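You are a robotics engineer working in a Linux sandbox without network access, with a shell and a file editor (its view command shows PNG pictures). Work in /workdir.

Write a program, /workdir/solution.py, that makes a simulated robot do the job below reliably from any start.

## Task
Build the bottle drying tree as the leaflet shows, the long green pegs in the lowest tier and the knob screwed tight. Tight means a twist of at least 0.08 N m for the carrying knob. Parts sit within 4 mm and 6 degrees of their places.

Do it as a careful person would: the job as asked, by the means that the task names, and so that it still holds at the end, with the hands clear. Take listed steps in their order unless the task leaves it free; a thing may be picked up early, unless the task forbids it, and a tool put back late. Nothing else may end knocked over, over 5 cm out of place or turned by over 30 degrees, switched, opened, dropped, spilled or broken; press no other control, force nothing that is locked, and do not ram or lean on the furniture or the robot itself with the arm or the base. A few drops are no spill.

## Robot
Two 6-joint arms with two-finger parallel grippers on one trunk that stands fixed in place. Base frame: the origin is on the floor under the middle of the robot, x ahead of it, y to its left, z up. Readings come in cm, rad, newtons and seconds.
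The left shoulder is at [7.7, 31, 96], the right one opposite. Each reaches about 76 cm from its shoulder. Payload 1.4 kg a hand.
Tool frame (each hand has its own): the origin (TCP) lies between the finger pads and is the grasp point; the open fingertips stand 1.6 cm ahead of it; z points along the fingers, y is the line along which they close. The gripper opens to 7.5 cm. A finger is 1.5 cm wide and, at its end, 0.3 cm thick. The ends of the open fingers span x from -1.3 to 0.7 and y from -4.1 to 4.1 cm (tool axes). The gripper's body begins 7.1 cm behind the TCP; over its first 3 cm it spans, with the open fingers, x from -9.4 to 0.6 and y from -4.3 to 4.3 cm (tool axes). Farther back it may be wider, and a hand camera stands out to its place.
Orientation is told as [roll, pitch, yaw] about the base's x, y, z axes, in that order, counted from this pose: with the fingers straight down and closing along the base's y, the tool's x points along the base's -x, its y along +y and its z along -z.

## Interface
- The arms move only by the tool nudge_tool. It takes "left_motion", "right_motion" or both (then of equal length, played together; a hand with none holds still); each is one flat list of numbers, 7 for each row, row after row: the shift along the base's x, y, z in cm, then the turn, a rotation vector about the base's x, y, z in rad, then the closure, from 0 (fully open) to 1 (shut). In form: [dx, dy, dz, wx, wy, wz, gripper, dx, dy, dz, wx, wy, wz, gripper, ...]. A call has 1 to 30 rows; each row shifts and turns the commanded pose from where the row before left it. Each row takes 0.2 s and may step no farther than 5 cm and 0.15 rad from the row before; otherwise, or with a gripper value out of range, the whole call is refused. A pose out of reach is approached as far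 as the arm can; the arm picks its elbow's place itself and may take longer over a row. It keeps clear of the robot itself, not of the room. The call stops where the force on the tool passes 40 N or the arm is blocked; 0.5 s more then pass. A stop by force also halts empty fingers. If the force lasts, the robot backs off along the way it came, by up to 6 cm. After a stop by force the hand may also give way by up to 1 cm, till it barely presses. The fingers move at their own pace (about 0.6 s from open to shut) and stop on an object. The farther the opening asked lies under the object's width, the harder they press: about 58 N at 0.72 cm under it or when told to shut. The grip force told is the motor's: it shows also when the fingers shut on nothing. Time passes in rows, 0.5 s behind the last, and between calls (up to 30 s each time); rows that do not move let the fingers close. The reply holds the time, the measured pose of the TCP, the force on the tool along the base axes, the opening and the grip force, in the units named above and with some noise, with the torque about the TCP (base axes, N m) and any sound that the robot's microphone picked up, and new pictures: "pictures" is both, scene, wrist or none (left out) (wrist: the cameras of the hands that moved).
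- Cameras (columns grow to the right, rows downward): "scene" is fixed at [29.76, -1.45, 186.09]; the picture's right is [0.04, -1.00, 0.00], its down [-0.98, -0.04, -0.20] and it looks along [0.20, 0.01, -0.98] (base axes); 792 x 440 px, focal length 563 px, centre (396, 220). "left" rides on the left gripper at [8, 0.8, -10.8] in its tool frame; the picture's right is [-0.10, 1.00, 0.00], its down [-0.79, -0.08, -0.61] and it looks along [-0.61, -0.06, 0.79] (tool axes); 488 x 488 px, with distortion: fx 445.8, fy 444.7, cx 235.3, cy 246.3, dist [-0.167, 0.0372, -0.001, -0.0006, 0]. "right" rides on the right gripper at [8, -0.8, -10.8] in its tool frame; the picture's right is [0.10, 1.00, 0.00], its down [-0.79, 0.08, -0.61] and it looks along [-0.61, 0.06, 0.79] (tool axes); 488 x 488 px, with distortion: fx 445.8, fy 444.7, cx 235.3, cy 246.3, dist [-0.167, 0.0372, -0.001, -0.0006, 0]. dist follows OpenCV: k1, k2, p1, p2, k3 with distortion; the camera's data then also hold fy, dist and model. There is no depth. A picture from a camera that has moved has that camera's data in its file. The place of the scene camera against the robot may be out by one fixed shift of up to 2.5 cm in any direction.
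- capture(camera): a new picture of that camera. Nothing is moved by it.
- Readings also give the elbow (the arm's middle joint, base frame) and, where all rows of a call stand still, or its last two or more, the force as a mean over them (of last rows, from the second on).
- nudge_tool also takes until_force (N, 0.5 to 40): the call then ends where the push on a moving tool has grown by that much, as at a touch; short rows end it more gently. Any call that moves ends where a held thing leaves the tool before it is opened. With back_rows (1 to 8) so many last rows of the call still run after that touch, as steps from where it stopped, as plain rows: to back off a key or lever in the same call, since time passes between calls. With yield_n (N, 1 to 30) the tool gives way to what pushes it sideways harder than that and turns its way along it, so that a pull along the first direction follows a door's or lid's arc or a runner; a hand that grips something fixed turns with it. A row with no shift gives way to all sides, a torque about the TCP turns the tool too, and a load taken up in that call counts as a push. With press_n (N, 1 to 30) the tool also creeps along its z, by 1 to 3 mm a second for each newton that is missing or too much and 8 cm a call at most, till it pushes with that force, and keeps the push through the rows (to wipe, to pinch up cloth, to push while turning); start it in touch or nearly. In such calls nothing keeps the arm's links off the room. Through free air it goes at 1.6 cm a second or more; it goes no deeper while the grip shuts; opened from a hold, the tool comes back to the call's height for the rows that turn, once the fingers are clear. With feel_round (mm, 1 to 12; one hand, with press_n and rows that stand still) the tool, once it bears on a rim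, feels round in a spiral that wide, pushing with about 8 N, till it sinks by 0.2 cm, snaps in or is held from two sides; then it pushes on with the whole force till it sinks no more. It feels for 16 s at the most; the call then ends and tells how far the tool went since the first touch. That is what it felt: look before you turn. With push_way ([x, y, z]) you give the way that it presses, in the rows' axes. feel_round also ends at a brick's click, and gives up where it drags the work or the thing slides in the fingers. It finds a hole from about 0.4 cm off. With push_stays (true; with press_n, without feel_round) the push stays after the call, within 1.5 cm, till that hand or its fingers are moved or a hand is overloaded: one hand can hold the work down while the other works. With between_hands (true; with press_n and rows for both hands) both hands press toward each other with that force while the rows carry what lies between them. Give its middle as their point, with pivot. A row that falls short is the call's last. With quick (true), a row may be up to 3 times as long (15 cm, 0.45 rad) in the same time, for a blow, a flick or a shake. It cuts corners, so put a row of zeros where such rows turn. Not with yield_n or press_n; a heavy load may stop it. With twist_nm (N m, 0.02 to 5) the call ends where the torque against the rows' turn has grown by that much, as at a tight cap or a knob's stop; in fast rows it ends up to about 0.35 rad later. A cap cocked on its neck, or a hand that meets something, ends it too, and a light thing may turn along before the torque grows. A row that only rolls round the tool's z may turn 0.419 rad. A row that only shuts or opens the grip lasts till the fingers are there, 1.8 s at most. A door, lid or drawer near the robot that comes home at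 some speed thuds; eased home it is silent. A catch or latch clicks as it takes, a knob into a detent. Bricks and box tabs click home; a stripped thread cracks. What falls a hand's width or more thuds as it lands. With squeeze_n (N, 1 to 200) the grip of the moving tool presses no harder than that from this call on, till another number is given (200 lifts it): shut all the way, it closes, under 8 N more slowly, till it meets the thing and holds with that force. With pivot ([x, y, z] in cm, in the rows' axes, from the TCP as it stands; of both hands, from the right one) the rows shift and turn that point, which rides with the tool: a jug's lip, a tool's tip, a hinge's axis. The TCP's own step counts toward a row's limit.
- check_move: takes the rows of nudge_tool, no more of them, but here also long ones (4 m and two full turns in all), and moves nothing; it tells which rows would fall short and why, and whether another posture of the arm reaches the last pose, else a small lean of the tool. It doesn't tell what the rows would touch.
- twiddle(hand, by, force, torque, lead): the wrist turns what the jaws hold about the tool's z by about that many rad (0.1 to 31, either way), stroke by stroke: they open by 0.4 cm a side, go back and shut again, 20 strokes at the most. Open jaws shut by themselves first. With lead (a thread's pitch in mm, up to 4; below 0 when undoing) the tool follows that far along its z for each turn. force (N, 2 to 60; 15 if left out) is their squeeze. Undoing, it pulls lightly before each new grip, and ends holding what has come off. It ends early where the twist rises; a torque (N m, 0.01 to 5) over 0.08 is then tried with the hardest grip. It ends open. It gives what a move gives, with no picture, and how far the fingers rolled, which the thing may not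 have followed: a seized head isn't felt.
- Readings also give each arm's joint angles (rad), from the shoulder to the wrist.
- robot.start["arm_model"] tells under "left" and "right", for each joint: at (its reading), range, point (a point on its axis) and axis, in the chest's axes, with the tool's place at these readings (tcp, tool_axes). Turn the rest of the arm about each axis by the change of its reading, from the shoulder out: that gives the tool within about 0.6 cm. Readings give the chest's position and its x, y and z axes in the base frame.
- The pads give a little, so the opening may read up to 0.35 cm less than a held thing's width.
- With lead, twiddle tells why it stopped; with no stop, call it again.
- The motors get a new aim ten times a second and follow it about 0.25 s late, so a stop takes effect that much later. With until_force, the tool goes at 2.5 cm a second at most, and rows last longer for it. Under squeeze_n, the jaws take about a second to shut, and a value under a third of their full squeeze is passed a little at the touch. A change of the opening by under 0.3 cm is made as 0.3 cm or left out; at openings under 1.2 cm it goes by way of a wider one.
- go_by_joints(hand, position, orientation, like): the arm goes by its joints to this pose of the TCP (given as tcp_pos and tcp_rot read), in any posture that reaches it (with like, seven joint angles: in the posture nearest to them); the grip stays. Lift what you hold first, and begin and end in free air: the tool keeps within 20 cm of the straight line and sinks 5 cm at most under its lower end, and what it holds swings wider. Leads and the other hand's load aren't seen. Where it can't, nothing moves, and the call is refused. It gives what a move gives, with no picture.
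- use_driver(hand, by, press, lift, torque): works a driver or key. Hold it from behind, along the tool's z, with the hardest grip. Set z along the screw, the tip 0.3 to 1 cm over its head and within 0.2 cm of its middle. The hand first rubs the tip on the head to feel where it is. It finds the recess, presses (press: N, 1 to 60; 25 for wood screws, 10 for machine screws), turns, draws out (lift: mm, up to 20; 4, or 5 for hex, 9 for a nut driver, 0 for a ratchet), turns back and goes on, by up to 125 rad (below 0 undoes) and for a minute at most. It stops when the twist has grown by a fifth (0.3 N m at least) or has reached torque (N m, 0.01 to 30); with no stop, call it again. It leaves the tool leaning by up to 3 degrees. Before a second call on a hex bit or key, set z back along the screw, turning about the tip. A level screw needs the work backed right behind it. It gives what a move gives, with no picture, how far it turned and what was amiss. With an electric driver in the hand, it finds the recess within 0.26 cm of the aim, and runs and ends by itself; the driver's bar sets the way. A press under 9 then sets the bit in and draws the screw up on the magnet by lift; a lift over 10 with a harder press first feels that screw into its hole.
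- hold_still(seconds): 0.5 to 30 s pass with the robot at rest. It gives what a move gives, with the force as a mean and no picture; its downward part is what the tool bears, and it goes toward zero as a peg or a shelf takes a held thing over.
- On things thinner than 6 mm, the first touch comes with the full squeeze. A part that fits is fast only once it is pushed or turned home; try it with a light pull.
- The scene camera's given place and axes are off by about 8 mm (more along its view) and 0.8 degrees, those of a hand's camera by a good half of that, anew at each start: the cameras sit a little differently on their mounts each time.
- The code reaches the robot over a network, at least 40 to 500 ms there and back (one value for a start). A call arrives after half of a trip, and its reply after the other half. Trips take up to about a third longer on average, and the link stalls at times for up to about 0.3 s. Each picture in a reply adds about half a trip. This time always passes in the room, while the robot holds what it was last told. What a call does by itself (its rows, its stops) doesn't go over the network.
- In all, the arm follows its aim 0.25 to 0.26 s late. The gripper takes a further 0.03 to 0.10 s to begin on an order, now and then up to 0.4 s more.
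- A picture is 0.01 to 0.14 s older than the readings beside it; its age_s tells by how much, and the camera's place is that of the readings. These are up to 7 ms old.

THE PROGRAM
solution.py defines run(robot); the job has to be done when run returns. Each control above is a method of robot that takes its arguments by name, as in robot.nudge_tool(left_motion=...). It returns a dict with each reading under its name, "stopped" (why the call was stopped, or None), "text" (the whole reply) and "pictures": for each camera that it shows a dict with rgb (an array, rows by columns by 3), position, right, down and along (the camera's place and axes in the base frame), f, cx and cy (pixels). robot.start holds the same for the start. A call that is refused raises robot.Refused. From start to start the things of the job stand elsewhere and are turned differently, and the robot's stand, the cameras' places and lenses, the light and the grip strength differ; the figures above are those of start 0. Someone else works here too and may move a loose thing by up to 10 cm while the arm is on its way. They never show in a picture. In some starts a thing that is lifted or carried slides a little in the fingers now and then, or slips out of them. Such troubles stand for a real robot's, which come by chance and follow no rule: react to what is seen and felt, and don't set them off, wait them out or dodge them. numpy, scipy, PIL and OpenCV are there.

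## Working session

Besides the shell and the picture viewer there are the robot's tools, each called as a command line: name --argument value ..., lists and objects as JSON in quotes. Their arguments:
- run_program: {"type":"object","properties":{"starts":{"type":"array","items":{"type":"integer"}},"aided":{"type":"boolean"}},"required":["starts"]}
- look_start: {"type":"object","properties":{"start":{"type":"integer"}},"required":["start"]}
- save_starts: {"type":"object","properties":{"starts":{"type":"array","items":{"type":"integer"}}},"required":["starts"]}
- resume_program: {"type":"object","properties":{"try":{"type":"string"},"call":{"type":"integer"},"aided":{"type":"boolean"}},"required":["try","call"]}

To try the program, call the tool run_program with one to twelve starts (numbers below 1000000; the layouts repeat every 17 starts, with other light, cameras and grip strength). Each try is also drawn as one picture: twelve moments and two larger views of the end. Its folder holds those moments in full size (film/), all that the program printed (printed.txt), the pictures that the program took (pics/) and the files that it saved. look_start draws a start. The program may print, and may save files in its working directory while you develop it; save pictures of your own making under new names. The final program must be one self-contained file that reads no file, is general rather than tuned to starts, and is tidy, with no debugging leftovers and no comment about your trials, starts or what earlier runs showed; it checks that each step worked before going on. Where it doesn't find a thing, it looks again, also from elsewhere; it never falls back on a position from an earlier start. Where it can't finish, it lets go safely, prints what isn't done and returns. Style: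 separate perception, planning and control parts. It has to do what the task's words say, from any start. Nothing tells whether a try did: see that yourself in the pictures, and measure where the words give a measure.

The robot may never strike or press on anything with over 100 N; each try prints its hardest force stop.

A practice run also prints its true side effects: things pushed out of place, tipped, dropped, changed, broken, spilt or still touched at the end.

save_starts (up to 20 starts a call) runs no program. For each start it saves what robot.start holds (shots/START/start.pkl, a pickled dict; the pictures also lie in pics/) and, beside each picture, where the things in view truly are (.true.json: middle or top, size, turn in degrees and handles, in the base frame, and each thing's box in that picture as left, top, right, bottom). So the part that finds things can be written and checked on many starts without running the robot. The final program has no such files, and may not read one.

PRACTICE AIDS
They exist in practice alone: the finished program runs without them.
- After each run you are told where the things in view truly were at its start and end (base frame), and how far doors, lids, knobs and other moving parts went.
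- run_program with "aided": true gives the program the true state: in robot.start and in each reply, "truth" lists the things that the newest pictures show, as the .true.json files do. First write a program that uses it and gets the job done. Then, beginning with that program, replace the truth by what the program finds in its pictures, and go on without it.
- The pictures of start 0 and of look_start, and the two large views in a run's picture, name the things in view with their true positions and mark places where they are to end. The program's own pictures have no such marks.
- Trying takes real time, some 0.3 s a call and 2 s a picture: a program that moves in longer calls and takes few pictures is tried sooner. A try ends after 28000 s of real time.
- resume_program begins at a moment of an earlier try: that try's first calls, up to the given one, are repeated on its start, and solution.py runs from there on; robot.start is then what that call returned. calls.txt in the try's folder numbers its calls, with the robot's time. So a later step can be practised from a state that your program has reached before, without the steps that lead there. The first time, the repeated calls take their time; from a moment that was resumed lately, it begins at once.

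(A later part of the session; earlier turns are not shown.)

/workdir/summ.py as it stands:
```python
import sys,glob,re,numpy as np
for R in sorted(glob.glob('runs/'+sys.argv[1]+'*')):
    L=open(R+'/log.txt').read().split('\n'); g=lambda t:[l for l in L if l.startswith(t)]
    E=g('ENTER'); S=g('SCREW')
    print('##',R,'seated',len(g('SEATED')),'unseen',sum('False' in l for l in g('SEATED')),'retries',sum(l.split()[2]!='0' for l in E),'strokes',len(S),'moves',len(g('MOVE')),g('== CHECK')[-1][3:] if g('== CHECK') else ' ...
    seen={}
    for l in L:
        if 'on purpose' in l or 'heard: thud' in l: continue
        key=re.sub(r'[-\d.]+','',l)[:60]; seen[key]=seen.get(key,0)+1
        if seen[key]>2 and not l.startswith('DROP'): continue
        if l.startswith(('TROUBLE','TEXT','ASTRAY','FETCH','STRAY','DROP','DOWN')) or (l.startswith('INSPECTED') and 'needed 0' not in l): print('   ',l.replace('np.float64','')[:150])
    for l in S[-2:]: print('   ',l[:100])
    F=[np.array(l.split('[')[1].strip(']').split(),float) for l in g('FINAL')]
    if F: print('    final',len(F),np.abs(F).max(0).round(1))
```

run_program --starts '[213,214,215,216,217,218,219,220,221,222]' --aided true

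```text
start 213: the program ran to its end; ended at 2124 s after 844 calls; force stops 0; side effects: none; picture: runs/029_start213/film.png
truly, at the start (base frame, cm): drip dish middle [57.1, 5.4, 76.7], turned -93.0 degrees; tree tier middle [61.7, 26.4, 78.7], turned -110.0 degrees; long bottle peg middle [50.6, -29.0, 81.3], turned -86.0 degrees; long bottle peg middle [50.2, -24.4, 81.3], turned -86.0 degrees; long bottle peg middle [45.7, 31.6, 81.3], turned -105.0 degrees; long bottle peg middle [44.6, 27.1, 81.3], turned -105.0 degrees; tree tier middle [56.6, 41.3, 78.7], turned 1.0 degrees; short bottle peg middle [45.8, -29.3, 79.5], turned -86.0 degrees; short bottle peg middle [45.4, -24.8, 79.5], turned -86.0 degrees; short bottle peg middle [45.1, -20.2, 79.5], turned -86.0 degrees; short bottle peg middle [49.9, -19.8, 79.5], turned -86.0 degrees; top tier middle [61.3, -17.2, 78.4], turned -71.0 degrees; short bottle peg middle [38.8, 23.9, 79.5], turned -105.0 degrees; short bottle peg middle [39.9, 28.4, 79.5], turned -105.0 degrees; short bottle peg middle [41.1, 32.8, 79.5], turned -105.0 degrees; short bottle peg middle [43.4, 22.7, 79.5], turned -105.0 degrees
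truly, at the end (base frame, cm): drip dish middle [47.8, 0.7, 76.7], turned 101.0 degrees; tree tier middle [47.8, 0.7, 89.7], turned 145.0 degrees; long bottle peg middle [46.5, 7.6, 84.1], turned 162.0 degrees; long bottle peg middle [40.9, -0.6, 84.1], turned 172.0 degrees; long bottle peg middle [49.1, -6.2, 84.1], turned 34.0 degrees; long bottle peg middle [54.7, 2.0, 84.1], turned 17.0 degrees; tree tier middle [47.8, 0.7, 82.2], turned -170.0 degrees; short bottle peg middle [46.6, 6.4, 97.8], turned -179.0 degrees; short bottle peg middle [42.0, -0.3, 97.8], turned -151.0 degrees; short bottle peg middle [53.5, 1.7, 97.8], turned 34.0 degrees; short bottle peg middle [42.9, 4.0, 90.3], turned -138.0 degrees; top tier middle [47.7, 0.7, 96.9], turned 101.0 degrees; short bottle peg middle [48.8, -5.1, 97.8], turned 24.0 degrees; short bottle peg middle [44.4, -4.1, 90.3], turned -11.0 degrees; short bottle peg middle [52.5, -2.7, 90.3], turned 68.0 degrees; short bottle peg middle [51.1, 5.5, 90.3], turned 152.0 degrees
Setback: the left arm didn't get there: stopped in row 7 (left hand): the held thing left the tool; the commanded pose is now the measured one
Setback: the tier could not be stood up
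The tree is built and the knob is tight.

start 214: the program ran to its end; ended at 2091 s after 815 calls; force stops 0; side effects: none; picture: runs/029_start214/film.png
truly, at the start (base frame, cm): drip dish middle [51.8, -8.6, 76.7], turned -90.0 degrees; tree tier middle [70.5, 11.9, 78.7], turned -5.0 degrees; long bottle peg middle [47.2, -37.7, 81.3], turned -128.0 degrees; long bottle peg middle [50.0, -34.1, 81.3], turned -128.0 degrees; long bottle peg middle [53.8, 26.5, 81.3], turned -65.0 degrees; long bottle peg middle [55.7, 22.3, 81.3], turned -65.0 degrees; tree tier middle [73.3, 29.5, 78.7], turned -104.0 degrees; short bottle peg middle [43.4, -34.7, 79.5], turned -128.0 degrees; short bottle peg middle [46.3, -31.1, 79.5], turned -128.0 degrees; short bottle peg middle [49.1, -27.5, 79.5], turned -128.0 degrees; short bottle peg middle [52.9, -30.4, 79.5], turned -128.0 degrees; top tier middle [68.2, -31.6, 78.4], turned 160.0 degrees; short bottle peg middle [53.2, 16.1, 79.5], turned -65.0 degrees; short bottle peg middle [51.3, 20.3, 79.5], turned -65.0 degrees; short bottle peg middle [49.4, 24.5, 79.5], turned -65.0 degrees; short bottle peg middle [57.6, 18.1, 79.5], turned -65.0 degrees
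truly, at the end (base frame, cm): drip dish middle [50.4, -1.2, 76.7], turned -32.0 degrees; tree tier middle [50.5, -1.2, 89.7], turned 10.0 degrees; long bottle peg middle [56.3, -5.2, 84.1], turned -69.0 degrees; long bottle peg middle [46.6, -7.1, 84.1], turned -27.0 degrees; long bottle peg middle [54.4, 4.6, 84.1], turned -75.0 degrees; long bottle peg middle [44.6, 2.6, 84.1], turned 43.0 degrees; tree tier middle [50.5, -1.2, 82.2], turned -124.0 degrees; short bottle peg middle [46.9, -5.9, 97.8], turned 171.0 degrees; short bottle peg middle [45.8, 2.3, 97.8], turned -172.0 degrees; short bottle peg middle [51.5, -7.0, 90.3], turned -163.0 degrees; short bottle peg middle [44.7, -2.2, 90.3], turned -108.0 degrees; top tier middle [50.5, -1.2, 96.9], turned 143.0 degrees; short bottle peg middle [56.2, -0.2, 90.3], turned -87.0 degrees; short bottle peg middle [53.9, 3.5, 97.8], turned -115.0 degrees; short bottle peg middle [55.2, -4.7, 97.8], turned 179.0 degrees; short bottle peg middle [49.5, 4.6, 90.3], turned -138.0 degrees
Setback: the white has missed its seat
Setback: the white has missed its seat
The tree is built and the knob is tight.

start 215: the program ran to its end; ended at 1744 s after 721 calls; force stops 0; side effects: none; picture: runs/029_start215/film.png
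truly, at the start (base frame, cm): drip dish middle [48.7, 2.3, 76.7], turned 1.0 degrees; tree tier middle [67.5, 23.6, 78.7], turned -88.0 degrees; long bottle peg middle [53.6, -33.5, 81.3], turned -97.0 degrees; long bottle peg middle [54.2, -28.9, 81.3], turned -97.0 degrees; long bottle peg middle [44.7, 32.3, 81.3], turned -89.0 degrees; long bottle peg middle [44.9, 27.7, 81.3], turned -89.0 degrees; tree tier middle [56.1, 39.8, 78.7], turned 18.0 degrees; short bottle peg middle [48.8, -32.9, 79.5], turned -97.0 degrees; short bottle peg middle [49.4, -28.3, 79.5], turned -97.0 degrees; short bottle peg middle [49.9, -23.8, 79.5], turned -97.0 degrees; short bottle peg middle [54.7, -24.3, 79.5], turned -97.0 degrees; top tier middle [61.2, -45.8, 78.4], turned -9.0 degrees; short bottle peg middle [40.2, 22.9, 79.5], turned -89.0 degrees; short bottle peg middle [40.1, 27.5, 79.5], turned -89.0 degrees; short bottle peg middle [39.9, 32.1, 79.5], turned -89.0 degrees; short bottle peg middle [45.0, 23.1, 79.5], turned -89.0 degrees
truly, at the end (base frame, cm): drip dish middle [46.9, 1.7, 76.7], turned 141.0 degrees; tree tier middle [46.9, 1.7, 89.7], turned 94.0 degrees; long bottle peg middle [41.6, 6.3, 84.1], turned 101.0 degrees; long bottle peg middle [51.4, 7.1, 84.1], turned -16.0 degrees; long bottle peg middle [52.3, -2.8, 84.1], turned -34.0 degrees; long bottle peg middle [42.3, -3.6, 84.1], turned 115.0 degrees; tree tier middle [46.9, 1.7, 82.2], turned 140.0 degrees; short bottle peg middle [43.0, -2.7, 97.8], turned -142.0 degrees; short bottle peg middle [42.4, 5.5, 97.8], turned 121.0 degrees; short bottle peg middle [41.0, 1.3, 90.3], turned 100.0 degrees; short bottle peg middle [46.5, 7.5, 90.3], turned 112.0 degrees; top tier middle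 [46.9, 1.7, 96.9], turned -41.0 degrees; short bottle peg middle [47.2, -4.2, 90.3], turned 162.0 degrees; short bottle peg middle [50.7, 6.1, 97.8], turned 168.0 degrees; short bottle peg middle [51.3, -2.1, 97.8], turned 150.0 degrees; short bottle peg middle [52.7, 2.0, 90.3], turned 52.0 degrees
The tree is built and the knob is tight.

start 216: the program ran to its end; ended at 1774 s after 746 calls; force stops 0; side effects: none; picture: runs/029_start216/film.png
truly, at the start (base frame, cm): drip dish middle [58.7, -3.2, 76.7], turned -109.0 degrees; tree tier middle [64.8, 22.5, 78.7], turned -27.0 degrees; long bottle peg middle [46.8, -33.5, 81.3], turned -62.0 degrees; long bottle peg middle [44.6, -29.4, 81.3], turned -62.0 degrees; long bottle peg middle [47.9, 27.9, 81.3], turned -66.0 degrees; long bottle peg middle [49.8, 23.7, 81.3], turned -66.0 degrees; tree tier middle [64.6, 44.5, 78.7], turned -27.0 degrees; short bottle peg middle [42.5, -35.7, 79.5], turned -62.0 degrees; short bottle peg middle [40.4, -31.6, 79.5], turned -62.0 degrees; short bottle peg middle [38.3, -27.6, 79.5], turned -62.0 degrees; short bottle peg middle [42.5, -25.3, 79.5], turned -62.0 degrees; top tier middle [60.5, -27.2, 78.4], turned 116.0 degrees; short bottle peg middle [47.3, 17.6, 79.5], turned -66.0 degrees; short bottle peg middle [45.4, 21.8, 79.5], turned -66.0 degrees; short bottle peg middle [43.5, 26.0, 79.5], turned -66.0 degrees; short bottle peg middle [51.6, 19.5, 79.5], turned -66.0 degrees
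truly, at the end (base frame, cm): drip dish middle [50.8, 1.9, 76.7], turned 28.0 degrees; tree tier middle [50.8, 1.9, 89.7], turned 160.0 degrees; long bottle peg middle [57.1, 5.1, 84.1], turned 120.0 degrees; long bottle peg middle [47.7, 8.2, 84.1], turned 127.0 degrees; long bottle peg middle [44.5, -1.1, 84.1], turned 74.0 degrees; long bottle peg middle [54.0, -4.4, 84.1], turned 51.0 degrees; tree tier middle [50.8, 1.9, 82.2], turned 26.0 degrees; short bottle peg middle [45.3, 3.9, 90.3], turned -132.0 degrees; short bottle peg middle [48.5, 7.2, 97.8], turned -135.0 degrees; short bottle peg middle [45.5, -0.5, 97.8], turned -150.0 degrees; short bottle peg middle [52.9, 7.4, 90.3], turned 114.0 degrees; top tier middle [50.8, 1.9, 96.9], turned 24.0 degrees; short bottle peg middle [48.8, -3.6, 90.3], turned 156.0 degrees; short bottle peg middle [56.2, 4.2, 97.8], turned 164.0 degrees; short bottle peg middle [53.2, -3.5, 97.8], turned 157.0 degrees; short bottle peg middle [56.3, -0.1, 90.3], turned 63.0 degrees
The tree is built and the knob is tight.

start 217: the program ran to its end; ended at 2147 s after 880 calls; force stops 0; side effects: none; picture: runs/029_start217/film.png
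truly, at the start (base frame, cm): drip dish middle [59.4, 4.9, 76.7], turned 90.0 degrees; tree tier middle [65.8, 27.7, 78.7], turned -99.0 degrees; long bottle peg middle [45.7, -23.0, 81.3], turned -81.0 degrees; long bottle peg middle [44.9, -18.4, 81.3], turned -81.0 degrees; long bottle peg middle [54.1, 33.2, 81.3], turned -110.0 degrees; long bottle peg middle [52.6, 28.9, 81.3], turned -110.0 degrees; tree tier middle [56.2, 52.4, 78.7], turned -39.0 degrees; short bottle peg middle [40.9, -23.8, 79.5], turned -81.0 degrees; short bottle peg middle [40.2, -19.2, 79.5], turned -81.0 degrees; short bottle peg middle [39.5, -14.7, 79.5], turned -81.0 degrees; short bottle peg middle [44.2, -13.9, 79.5], turned -81.0 degrees; top tier middle [58.2, -18.9, 78.4], turned 159.0 degrees; short bottle peg middle [46.5, 26.2, 79.5], turned -110.0 degrees; short bottle peg middle [48.0, 30.5, 79.5], turned -110.0 degrees; short bottle peg middle [49.6, 34.9, 79.5], turned -110.0 degrees; short bottle peg middle [51.0, 24.6, 79.5], turned -110.0 degrees
truly, at the end (base frame, cm): drip dish middle [52.8, 2.8, 76.7], turned -55.0 degrees; tree tier middle [52.8, 2.8, 89.7], turned 167.0 degrees; long bottle peg middle [47.0, -1.0, 84.1], turned -153.0 degrees; long bottle peg middle [49.0, 8.7, 84.1], turned 66.0 degrees; long bottle peg middle [58.7, 6.7, 84.1], turned -1.0 degrees; long bottle peg middle [56.8, -3.0, 84.1], turned 101.0 degrees; tree tier middle [52.8, 2.8, 82.2], turned 124.0 degrees; short bottle peg middle [47.8, -0.2, 97.8], turned -155.0 degrees; short bottle peg middle [49.8, 7.9, 97.8], turned 60.0 degrees; short bottle peg middle [57.8, 5.8, 97.8], turned 76.0 degrees; short bottle peg middle [47.1, 4.1, 90.3], turned -131.0 degrees; top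 tier middle [52.8, 2.8, 96.9], turned -59.0 degrees; short bottle peg middle [55.9, -2.1, 97.8], turned 38.0 degrees; short bottle peg middle [51.5, -2.9, 90.3], turned 16.0 degrees; short bottle peg middle [58.5, 1.6, 90.3], turned 102.0 degrees; short bottle peg middle [54.1, 8.6, 90.3], turned 171.0 degrees
Setback: the green has missed its seat
Setback: the fingers shut to 0.0 cm on the knob
Setback: no knob can be found and brought to the tree
Setback: no knob can be found and brought to the tree
Setback: no knob can be found and brought to the tree
Setback: no knob can be found and brought to the tree
Setback: the knob could not be stood up
The tree is built and the knob is tight.

start 218: the program ran to its end; ended at 1951 s after 773 calls; force stops 0; side effects: none; picture: runs/029_start218/film.png
truly, at the start (base frame, cm): drip dish middle [61.5, 7.0, 76.7], turned -90.0 degrees; tree tier middle [72.7, 28.7, 78.7], turned 76.0 degrees; long bottle peg middle [47.4, -24.7, 81.3], turned -97.0 degrees; long bottle peg middle [47.9, -20.1, 81.3], turned -97.0 degrees; long bottle peg middle [53.7, 33.8, 81.3], turned -94.0 degrees; long bottle peg middle [53.4, 29.2, 81.3], turned -94.0 degrees; tree tier middle [61.6, 47.4, 78.7], turned -139.0 degrees; short bottle peg middle [42.6, -24.0, 79.5], turned -97.0 degrees; short bottle peg middle [43.2, -19.5, 79.5], turned -97.0 degrees; short bottle peg middle [43.8, -14.9, 79.5], turned -97.0 degrees; short bottle peg middle [48.5, -15.5, 79.5], turned -97.0 degrees; top tier middle [67.8, -12.6, 78.4], turned 83.0 degrees; short bottle peg middle [48.3, 24.9, 79.5], turned -94.0 degrees; short bottle peg middle [48.6, 29.5, 79.5], turned -94.0 degrees; short bottle peg middle [48.9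, 34.1, 79.5], turned -94.0 degrees; short bottle peg middle [53.1, 24.6, 79.5], turned -94.0 degrees
truly, at the end (base frame, cm): drip dish middle [49.5, 3.7, 76.7], turned -48.0 degrees; tree tier middle [49.5, 3.7, 89.7], turned -6.0 degrees; long bottle peg middle [44.2, -0.9, 84.1], turned 47.0 degrees; long bottle peg middle [54.0, -1.7, 84.1], turned -112.0 degrees; long bottle peg middle [45.0, 9.0, 84.1], turned -98.0 degrees; long bottle peg middle [54.8, 8.2, 84.1], turned -133.0 degrees; tree tier middle [49.5, 3.7, 82.2], turned -140.0 degrees; short bottle peg middle [43.7, 4.3, 90.3], turned -68.0 degrees; short bottle peg middle [44.9, 0.0, 97.8], turned -176.0 degrees; short bottle peg middle [45.8, 8.3, 97.8], turned 52.0 degrees; short bottle peg middle [54.0, 7.4, 97.8], turned 119.0 degrees; top tier middle [49.5, 3.7, 96.9], turned -51.0 degrees; short bottle peg middle [48.9, -2.1, 90.3], turned 146.0 degrees; short bottle peg middle [53.2, -0.8, 97.8], turned 64.0 degrees; short bottle peg middle [55.3, 3.1, 90.3], turned 106.0 degrees; short bottle peg middle [50.2, 9.5, 90.3], turned -176.0 degrees
Setback: the white is not seen where it was
The tree is built and the knob is tight.

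start 219: the program ran to its end; ended at 1872 s after 776 calls; force stops 0; side effects: none; picture: runs/029_start219/film.png
truly, at the start (base frame, cm): drip dish middle [60.6, 0.5, 76.7], turned -89.0 degrees; tree tier middle [59.5, 22.0, 78.7], turned -64.0 degrees; long bottle peg middle [42.1, -19.1, 81.3], turned -96.0 degrees; long bottle peg middle [42.6, -14.5, 81.3], turned -96.0 degrees; long bottle peg middle [43.3, 34.3, 81.3], turned -75.0 degrees; long bottle peg middle [44.5, 29.8, 81.3], turned -75.0 degrees; tree tier middle [61.0, 40.2, 78.7], turned 37.0 degrees; short bottle peg middle [37.4, -18.6, 79.5], turned -96.0 degrees; short bottle peg middle [37.8, -14.0, 79.5], turned -96.0 degrees; short bottle peg middle [43.0, -9.9, 79.5], turned -96.0 degrees; top tier middle [64.7, -21.1, 78.4], turned 26.0 degrees; short bottle peg middle [41.0, 24.2, 79.5], turned -75.0 degrees; short bottle peg middle [39.9, 28.6, 79.5], turned -75.0 degrees; short bottle peg middle [38.7, 33.1, 79.5], turned -75.0 degrees; short bottle peg middle [45.7, 25.4, 79.5], turned -75.0 degrees; carrying knob middle [60.5, -31.6, 75.7], turned -90.0 degrees
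truly, at the end (base frame, cm): drip dish middle [53.2, 6.8, 76.7], turned 114.0 degrees; tree tier middle [53.2, 6.8, 89.7], turned -115.0 degrees; long bottle peg middle [46.8, 4.1, 84.1], turned 179.0 degrees; long bottle peg middle [50.6, 13.3, 84.1], turned 46.0 degrees; long bottle peg middle [55.8, 0.2, 84.1], turned 135.0 degrees; long bottle peg middle [59.8, 9.3, 84.1], turned 108.0 degrees; tree tier middle [53.2, 6.8, 82.2], turned -158.0 degrees; short bottle peg middle [51.3, 12.3, 97.8], turned 128.0 degrees; short bottle peg middle [47.8, 4.8, 97.8], turned 165.0 degrees; short bottle peg middle [58.8, 8.7, 97.8], turned 64.0 degrees; short bottle peg middle [47.9, 9.2, 90.3], turned -146.0 degrees; top tier middle [53.3, 6.8, 96.9], turned -160.0 degrees; short bottle peg middle [58.6, 4.3, 90.3], turned -139.0 degrees; short bottle peg middle [50.9, 1.4, 90.3], turned 142.0 degrees; short bottle peg middle [55.2, 1.2, 97.8], turned 48.0 degrees; short bottle peg middle [55.6, 12.1, 90.3], turned 177.0 degrees
Setback: the white is not seen where it was
Setback: the white is not seen where it was
The tree is built and the knob is tight.

start 220: the program ran to its end; ended at 2166 s after 789 calls; force stops 0; side effects: none; picture: runs/029_start220/film.png
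truly, at the start (base frame, cm): drip dish middle [53.1, 8.2, 76.7], turned 22.0 degrees; tree tier middle [76.9, 27.7, 78.7], turned -99.0 degrees; long bottle peg middle [51.8, -29.0, 81.3], turned -98.0 degrees; long bottle peg middle [52.4, -24.5, 81.3], turned -98.0 degrees; long bottle peg middle [44.5, 40.2, 81.3], turned -89.0 degrees; long bottle peg middle [44.6, 35.6, 81.3], turned -89.0 degrees; tree tier middle [58.1, 43.8, 78.7], turned 71.0 degrees; short bottle peg middle [47.0, -28.4, 79.5], turned -98.0 degrees; short bottle peg middle [47.7, -23.8, 79.5], turned -98.0 degrees; short bottle peg middle [48.3, -19.3, 79.5], turned -98.0 degrees; short bottle peg middle [53.1, -19.9, 79.5], turned -98.0 degrees; top tier middle [62.9, -25.4, 78.4], turned -7.0 degrees; short bottle peg middle [39.9, 30.9, 79.5], turned -89.0 degrees; short bottle peg middle [39.8, 35.5, 79.5], turned -89.0 degrees; short bottle peg middle [39.7, 40.1, 79.5], turned -89.0 degrees; short bottle peg middle [44.7, 31.0, 79.5], turned -89.0 degrees
truly, at the end (base frame, cm): drip dish middle [49.3, -0.1, 76.7], turned 66.0 degrees; tree tier middle [49.3, -0.1, 89.7], turned -162.0 degrees; long bottle peg middle [55.7, -3.0, 84.1], turned -70.0 degrees; long bottle peg middle [46.4, -6.4, 84.1], turned -38.0 degrees; long bottle peg middle [43.0, 2.9, 84.1], turned -111.0 degrees; long bottle peg middle [52.3, 6.3, 84.1], turned -80.0 degrees; tree tier middle [49.3, -0.1, 82.2], turned 65.0 degrees; short bottle peg middle [46.6, -5.2, 97.8], turned -141.0 degrees; short bottle peg middle [44.2, 2.7, 97.8], turned -173.0 degrees; short bottle peg middle [51.1, -5.6, 90.3], turned -166.0 degrees; short bottle peg middle [43.8, -1.9, 90.3], turned -62.0 degrees; top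 tier middle [49.3, -0.1, 96.9], turned -28.0 degrees; short bottle peg middle [54.5, -2.9, 97.8], turned 151.0 degrees; short bottle peg middle [52.1, 5.1, 97.8], turned 127.0 degrees; short bottle peg middle [54.9, 1.8, 90.3], turned 132.0 degrees; short bottle peg middle [47.5, 5.5, 90.3], turned -120.0 degrees
Setback: the tier is not seen where it was
The tree is built and the knob is tight.

start 221: the program ran to its end; ended at 1867 s after 802 calls; force stops 0; side effects: none; picture: runs/029_start221/film.png
truly, at the start (base frame, cm): drip dish middle [56.1, -7.5, 76.7], turned 72.0 degrees; tree tier middle [69.5, 17.6, 78.7], turned -54.0 degrees; long bottle peg middle [53.5, -36.5, 81.3], turned -75.0 degrees; long bottle peg middle [52.4, -32.1, 81.3], turned -75.0 degrees; long bottle peg middle [51.6, 22.1, 81.3], turned -84.0 degrees; long bottle peg middle [52.1, 17.5, 81.3], turned -84.0 degrees; tree tier middle [56.8, 36.3, 78.7], turned 174.0 degrees; short bottle peg middle [48.9, -37.7, 79.5], turned -75.0 degrees; short bottle peg middle [47.7, -33.3, 79.5], turned -75.0 degrees; short bottle peg middle [46.6, -28.8, 79.5], turned -75.0 degrees; short bottle peg middle [51.2, -27.6, 79.5], turned -75.0 degrees; top tier middle [80.9, -36.1, 78.4], turned 134.0 degrees; short bottle peg middle [47.8, 12.4, 79.5], turned -84.0 degrees; short bottle peg middle [47.3, 17.0, 79.5], turned -84.0 degrees; short bottle peg middle [46.8, 21.5, 79.5], turned -84.0 degrees; short bottle peg middle [52.6, 12.9, 79.5], turned -84.0 degrees
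truly, at the end (base frame, cm): drip dish middle [53.4, -2.9, 76.7], turned 98.0 degrees; tree tier middle [53.4, -2.9, 89.7], turned 50.0 degrees; long bottle peg middle [54.3, -9.8, 84.1], turned -6.0 degrees; long bottle peg middle [60.4, -2.0, 84.1], turned 18.0 degrees; long bottle peg middle [52.5, 4.1, 84.1], turned -72.0 degrees; long bottle peg middle [46.4, -3.6, 84.1], turned -70.0 degrees; tree tier middle [53.4, -2.9, 82.2], turned -173.0 degrees; short bottle peg middle [49.6, -7.3, 90.3], turned 119.0 degrees; short bottle peg middle [47.6, -3.3, 97.8], turned -40.0 degrees; short bottle peg middle [53.8, -8.7, 97.8], turned -68.0 degrees; short bottle peg middle [57.9, -6.6, 90.3], turned 8.0 degrees; top tier middle [53.4, -2.9, 96.9], turned -176.0 degrees; short bottle peg middle [57.2, 1.6, 90.3], turned -61.0 degrees; short bottle peg middle [53.0, 3.0, 97.8], turned -92.0 degrees; short bottle peg middle [59.2, -2.5, 97.8], turned 178.0 degrees; short bottle peg middle [48.9, 0.9, 90.3], turned -22.0 degrees
The tree is built and the knob is tight.

start 222: the program ran to its end; ended at 1901 s after 789 calls; force stops 0; side effects: none; picture: runs/029_start222/film.png
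truly, at the start (base frame, cm): drip dish middle [58.5, 0.8, 76.7], turned 94.0 degrees; tree tier middle [73.7, 22.8, 78.7], turned -14.0 degrees; long bottle peg middle [42.5, -28.3, 81.3], turned -124.0 degrees; long bottle peg middle [45.1, -24.4, 81.3], turned -124.0 degrees; long bottle peg middle [48.4, 32.1, 81.3], turned -99.0 degrees; long bottle peg middle [47.7, 27.5, 81.3], turned -99.0 degrees; tree tier middle [71.7, 36.2, 78.7], turned -6.0 degrees; short bottle peg middle [38.5, -25.6, 79.5], turned -124.0 degrees; short bottle peg middle [41.1, -21.8, 79.5], turned -124.0 degrees; short bottle peg middle [43.6, -17.9, 79.5], turned -124.0 degrees; short bottle peg middle [47.6, -20.6, 79.5], turned -124.0 degrees; top tier middle [66.9, -20.2, 78.4], turned -94.0 degrees; short bottle peg middle [42.2, 23.7, 79.5], turned -99.0 degrees; short bottle peg middle [42.9, 28.3, 79.5], turned -99.0 degrees; short bottle peg middle [43.6, 32.8, 79.5], turned -99.0 degrees; short bottle peg middle [47.0, 23.0, 79.5], turned -99.0 degrees
truly, at the end (base frame, cm): drip dish middle [50.3, 2.1, 76.7], turned 11.0 degrees; tree tier middle [50.2, 2.1, 89.7], turned 143.0 degrees; long bottle peg middle [49.1, 9.0, 84.1], turned -115.0 degrees; long bottle peg middle [43.3, 1.0, 84.1], turned 113.0 degrees; long bottle peg middle [57.2, 3.4, 84.1], turned 124.0 degrees; long bottle peg middle [51.5, -4.8, 84.1], turned 81.0 degrees; tree tier middle [50.3, 2.1, 82.2], turned -80.0 degrees; short bottle peg middle [44.4, 1.4, 97.8], turned 176.0 degrees; short bottle peg middle [49.5, 7.9, 97.8], turned 53.0 degrees; short bottle peg middle [45.6, 5.6, 90.3], turned 47.0 degrees; short bottle peg middle [53.8, 6.8, 90.3], turned 102.0 degrees; top tier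 middle [50.2, 2.1, 96.9], turned 97.0 degrees; short bottle peg middle [51.0, -3.7, 97.8], turned 109.0 degrees; short bottle peg middle [56.0, 2.8, 97.8], turned 26.0 degrees; short bottle peg middle [46.7, -2.6, 90.3], turned -24.0 degrees; short bottle peg middle [55.0, -1.3, 90.3], turned 60.0 degrees
Setback: the white is not seen where it was
Setback: the white is not seen where it was
The tree is built and the knob is tight.
```

```bash
cd /workdir && python3 summ.py 029 | grep -v SCREW | cut -c1-160
```

```text
## runs/029_start213 seated 16 unseen 0 retries 3 strokes 31 moves 6 CHECKPOINT 844 step t=2124.3 cpu=131
    TEXT 236 nudge_tool ['stopped in row 7 (left hand): the held thing left the tool; the commanded pose is now the measured one']
    TROUBLE 236 the left arm didn't get there: stopped in row 7 (left hand): the held thing left the tool; the commanded pose is now the measured one
    STRAY 244 [('tier17', 'table')] ((5.14), 'tier17', 'left', 97, 1.9)
    DOWN tier17 [35.6  48.61  4.99] 116.00000000000006
    TROUBLE 261 the tier could not be stood up
    STRAY 263 [('tier17', 'table')] ((3.8), 'tier17', 'left', 73, 1.9)
    DOWN tier17 [56.91 39.3   0.26] 7.999999999999113
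    ASTRAY 639 right [-0.01 -0.02 -1.94 -0.02  0.03 -0.01]
    ASTRAY 645 right [-0.33  1.14  0.72  0.01 -0.03  0.04]
    final 16 [0.2 0.2 0.9 1.5 1.8 0.4]
## runs/029_start214 seated 16 unseen 0 retries 0 strokes 31 moves 5 CHECKPOINT 815 step t=2090.7 cpu=136
    TROUBLE 271 the white has missed its seat
    INSPECTED 282 dish0 needed 1 misses 3 [52.1  -1.74 75.79] [-0.  0.  1.]
    TROUBLE 461 the white has missed its seat
    final 16 [0.4 0.3 0.8 1.6 1.6 1.4]
## runs/029_start215 seated 16 unseen 0 retries 0 strokes 30 moves 3 CHECKPOINT 721 step t=1744.4 cpu=177
    final 16 [0.4 0.6 0.5 1.8 1.6 0.6]
## runs/029_start216 seated 16 unseen 0 retries 1 strokes 30 moves 4 CHECKPOINT 746 step t=1774.1 cpu=106
    final 16 [0.3 0.4 1.1 1.3 1.6 1.4]
## runs/029_start217 seated 16 unseen 0 retries 1 strokes 30 moves 7 CHECKPOINT 880 step t=2147.1 cpu=245
    TROUBLE 119 the green has missed its seat
    TROUBLE 580 the fingers shut to 0.0 cm on the knob
    INSPECTED 590 knob18 needed 2 misses 3 [ 59.93 -23.75  75.47] [0. 0. 1.]
    STRAY 597 [('knob18', 'table')] None
    FETCH None
    TROUBLE 597 no knob can be found and brought to the tree
    STRAY 601 [('knob18', 'table')] None
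    FETCH None
    TROUBLE 601 no knob can be found and brought to the tree
    STRAY 631 [('knob18', 'table')] ((14.46), 'knob18', 'right', 144, 4.34)
    DOWN knob18 [ 45.42 -39.63   2.17] 90.0
    TROUBLE 648 the knob could not be stood up
    STRAY 650 [('knob18', 'table')] ((7.43), 'knob18', 'right', 85, 4.34)
    final 16 [0.1 0.2 1.  1.5 1.8 1.4]
## runs/029_start218 seated 16 unseen 0 retries 1 strokes 30 moves 6 CHECKPOINT 773 step t=1950.8 cpu=100
    TROUBLE 358 the white is not seen where it was
    final 16 [0.3 0.3 1.3 1.5 1.6 1.3]
## runs/029_start219 seated 16 unseen 0 retries 0 strokes 30 moves 6 CHECKPOINT 776 step t=1871.8 cpu=187
    TROUBLE 466 the white is not seen where it was
    TROUBLE 514 the white is not seen where it was
    final 16 [0.4 0.3 1.3 1.6 1.5 1.4]
## runs/029_start220 seated 16 unseen 0 retries 0 strokes 30 moves 4 CHECKPOINT 789 step t=2166.1 cpu=236
    TROUBLE 83 the tier is not seen where it was
    INSPECTED 91 tier17 needed 1 misses 3 [58.66 43.89 76.58] [-0. -0.  1.]
    final 16 [0.2 0.4 1.  1.6 1.6 2. ]
## runs/029_start221 seated 16 unseen 0 retries 3 strokes 30 moves 6 CHECKPOINT 802 step t=1867.2 cpu=127
    FETCH ('top_tier15', 'right', (2.9087244011939575), 1.9)
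    DOWN top_tier15 [ 67.04 -23.37   0.  ] 0.0
    final 16 [0.4 0.2 1.3 1.4 1.3 1.5]
## runs/029_start222 seated 16 unseen 0 retries 0 strokes 30 moves 6 CHECKPOINT 789 step t=1901.2 cpu=120
    TROUBLE 508 the white is not seen where it was
    TROUBLE 516 the white is not seen where it was
    final 16 [0.3 0.3 1.  1.9 1.7 1.6]
```

```bash
cd /workdir && ls && wc -l src/* && cat build.py && cat hooks.py | head -120
```

```text
__pycache__
build.py
cal.pkl
dev.py
dry
dry.py
ed.py
handviews.pkl
hooks.py
kin.py
layouts.pkl
mont.py
old
ov.py
pics
runs
shots
solution.py
src
start0
summ.py
t0.py
t1.py
t10.py
t11.py
t12.py
t13.py
t14.py
t15.py
t16.py
t17.py
t2.py
t20.py
t21.py
t22.py
t23.py
t24.py
t3.py
t30.py
t31.py
t32.py
t33.py
t34.py
t35.py
t36.py
t37.py
t38.py
t39.py
t4.py
t40.py
t41.py
t42.py
t43.py
t44.py
t45.py
t46.py
t5.py
t6.py
t7.py
t8.py
t9.py
v
vis.py
x1.py
x2.py
x3.py
x4.py
x5.py
x6.py
   134 src/a_geometry.py
   249 src/b_parts.py
   106 src/c_arm.py
   288 src/d_world.py
   366 src/e_vision.py
   185 src/f_stock.py
   131 src/g_planning.py
   262 src/g_planning2.py
   174 src/h_control.py
   540 src/i_job.py
  2435 total
import glob,sys,re
def source(upto='z'):
    return ''.join(open(f).read() for f in sorted(glob.glob('/workdir/src/*.py')) if f.split('/')[-1][0]<=upto)
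def clean(s):
    return ''.join(l for l in s.splitlines(True) if not re.match(r'\s*(_log|_lead|checkpoint)\(', l))
if __name__=='__main__':
    s=source()
    if len(sys.argv)>1: s+='\n\n'+''.join(open('/workdir/'+f).read()+'\n' for f in sys.argv[1:])
    else: s=clean(s)
    compile(s,'solution.py','exec')
    open('/workdir/solution.py','w').write(s); print(len(s.splitlines()),'lines')
# ---- development hooks (never part of the final program) ----
import pickle, json, os, time, sys
np.set_printoptions(precision=2, suppress=True, linewidth=170)
DEV = dict(calls=0, n=0, job=None, truth={}, verbose=1)
def _log(*a):
    if not a: return
    with open('log.txt', 'a') as f: print(*a, file=f)
class Counted:
    def __init__(s, robot): s.r = robot; s.start = robot.start; s.Refused = robot.Refused
    def __getattr__(s, name):
        f = getattr(s.r, name)
        def g(**kw):
            DEV['calls'] += 1
            r = f(**kw)
            if r.get('truth'):
                DEV['truth'] = r['truth']
                if kw.get('camera') == 'scene':
                    with open('truth.txt', 'a') as f_: print(DEV['calls'], json.dumps(r['truth']), file=f_)
            if r.get('stopped'): _log('STOPPED', DEV['calls'], name, r['stopped'])
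            if name != 'capture':
                extra = [l for l in r['text'].split('\n') if l.split(':')[0].replace('left_','').replace('right_','') not in ('time_s','tcp_pos','tcp_rot','force','ft_torque','grip_width','grip_force','joint angles','elbow','chest position','chest axes','mean force') and 'joints allow' not in l]
                if extra: _log('TEXT', DEV['calls'], name, extra)
            return r
        return g
_play = Hand.play
def play(self, aims, **o):
    _play(self, aims, **o)
    if DEV['verbose'] > 1:
        r = self.rig.reply
        _log(f"   P{DEV['calls']} {self.side} q{self.arm.reading} lead{np.round(self.lead()*1e3)} bias{np.round(self.friction.state[:,0]*1e3)} F{r[self.side+'_force']} T{r[self.side+'_ft_torque']} w{self.arm.opening}")
Hand.play = play
def _lead(hand, ways, usual, free):
    g = gap(hand.aim, hand.arm.chain.tool(hand.arm.reading + usual))
    with open('leads.txt', 'a') as f: print(json.dumps([DEV['calls'], hand.side, bool(free), hand.arm.reading.tolist(), hand.lead().tolist(), ways.tolist(), usual.tolist(), g.tolist(), bool(hand.arm.world.held_by(hand.arm))]), file=f)
    if free and np.linalg.norm(g / hand.ASTRAY) > 1: _log('ASTRAY', DEV['calls'], hand.side, g)
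def _name(p): return f"{p.kind.replace(' ','_')}{p.world.kit.index(p)}"
_measure = Sight.measure
def measure(self, part, sighted=False):
    before = inv(self.camera.pose()) @ part.pose()
    ok = _measure(self, part, sighted); f = self.fits[part]
    if f.share > 0:
        g = gap(f.frame, before)
        _log(f"   c{DEV['calls']} {_name(part):12s} {'ok ' if ok else 'BAD'} sh{f.share:.2f} q{f.quality:.2f} t{f.tint:.2f} s{f.surprise:.1f} mm{np.round(g[:3]*10,1)} deg{np.round(np.degrees(g[3:]),1)}")
        if not hasattr(self, 'marks'):
            self.marks = []; self.name = f"ov/{DEV['calls']:03d}"; os.makedirs('ov', exist_ok=True)
            cv2.imwrite(self.name + '.jpg', self.view.rgb[:, :, ::-1], [cv2.IMWRITE_JPEG_QUALITY, 92])
        self.marks.append((_name(part), ok, f.outline.at(f.frame)[0] if len(f.outline.points) else np.zeros((0, 2))))
        pickle.dump(self.marks, open(self.name + '.pkl', 'wb'))
    return ok
Sight.measure = measure
_lose = Body.lose
def lose(self):
    _log('LOSE', DEV['calls'], _name(self), self.pose()[:3, 3]); _lose(self)
Body.lose = lose
def report(job):
    w = job.world
    for a in w.arms.values():
        sd = np.sqrt(np.diag(w.cov))[a.slot]
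        _log(a.side, 'off', 1000 * a.errors[:6], 'sd', 1000 * sd[:6], '\n   lash', 1000 * a.errors[12:18], 'flex', 1000 * a.errors[18:21], 'base', a.errors[21:24], 'cam', gap(a.camera.local, a.mount) * [1, 1, 1, 1000, 1000, 1000])
    for p in w.parts:
        if p.kind not in ('green', 'white'): _log(_name(p), p.pose()[:3, 3], round(np.degrees(heading(p.pose())), 1))
    _log('table', w.table.local[2, 3])
def checkpoint(job, tag):
    robot, job.rig.robot = job.rig.robot, None
    reply, job.rig.reply = job.rig.reply, None
    class P(pickle.Pickler):
        def reducer_override(s, o):
            if isinstance(o, type) and globals().get(o.__name__) is o and o.__module__ == __name__: return eval, (f"__import__('builtins').CLASSES['{o.__name__}']",)
            return NotImplemented
    os.makedirs('ck', exist_ok=True)
    P(open(f"ck/{DEV['calls']}.pkl", 'wb')).dump(job); job.rig.robot, job.rig.reply = robot, reply
    _log(f"== CHECKPOINT {DEV['calls']} {tag} t={reply['time_s'] if reply else 0} cpu={time.process_time():.0f}")
def restore(path, robot=None):
    import builtins
    builtins.CLASSES = globals()
    job = pickle.load(open(path, 'rb')); job.rig.robot = robot
    DEV['calls'] = int(os.path.basename(path)[:-4]); return job
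_shortfalls = Job.shortfalls
def shortfalls(self):
    for part in self.world.tree()[1:]: _log("FINAL", _name(part), part.misfit() * [10, 10, 10, 57, 57, 57])
    return _shortfalls(self)
Job.shortfalls = shortfalls
```

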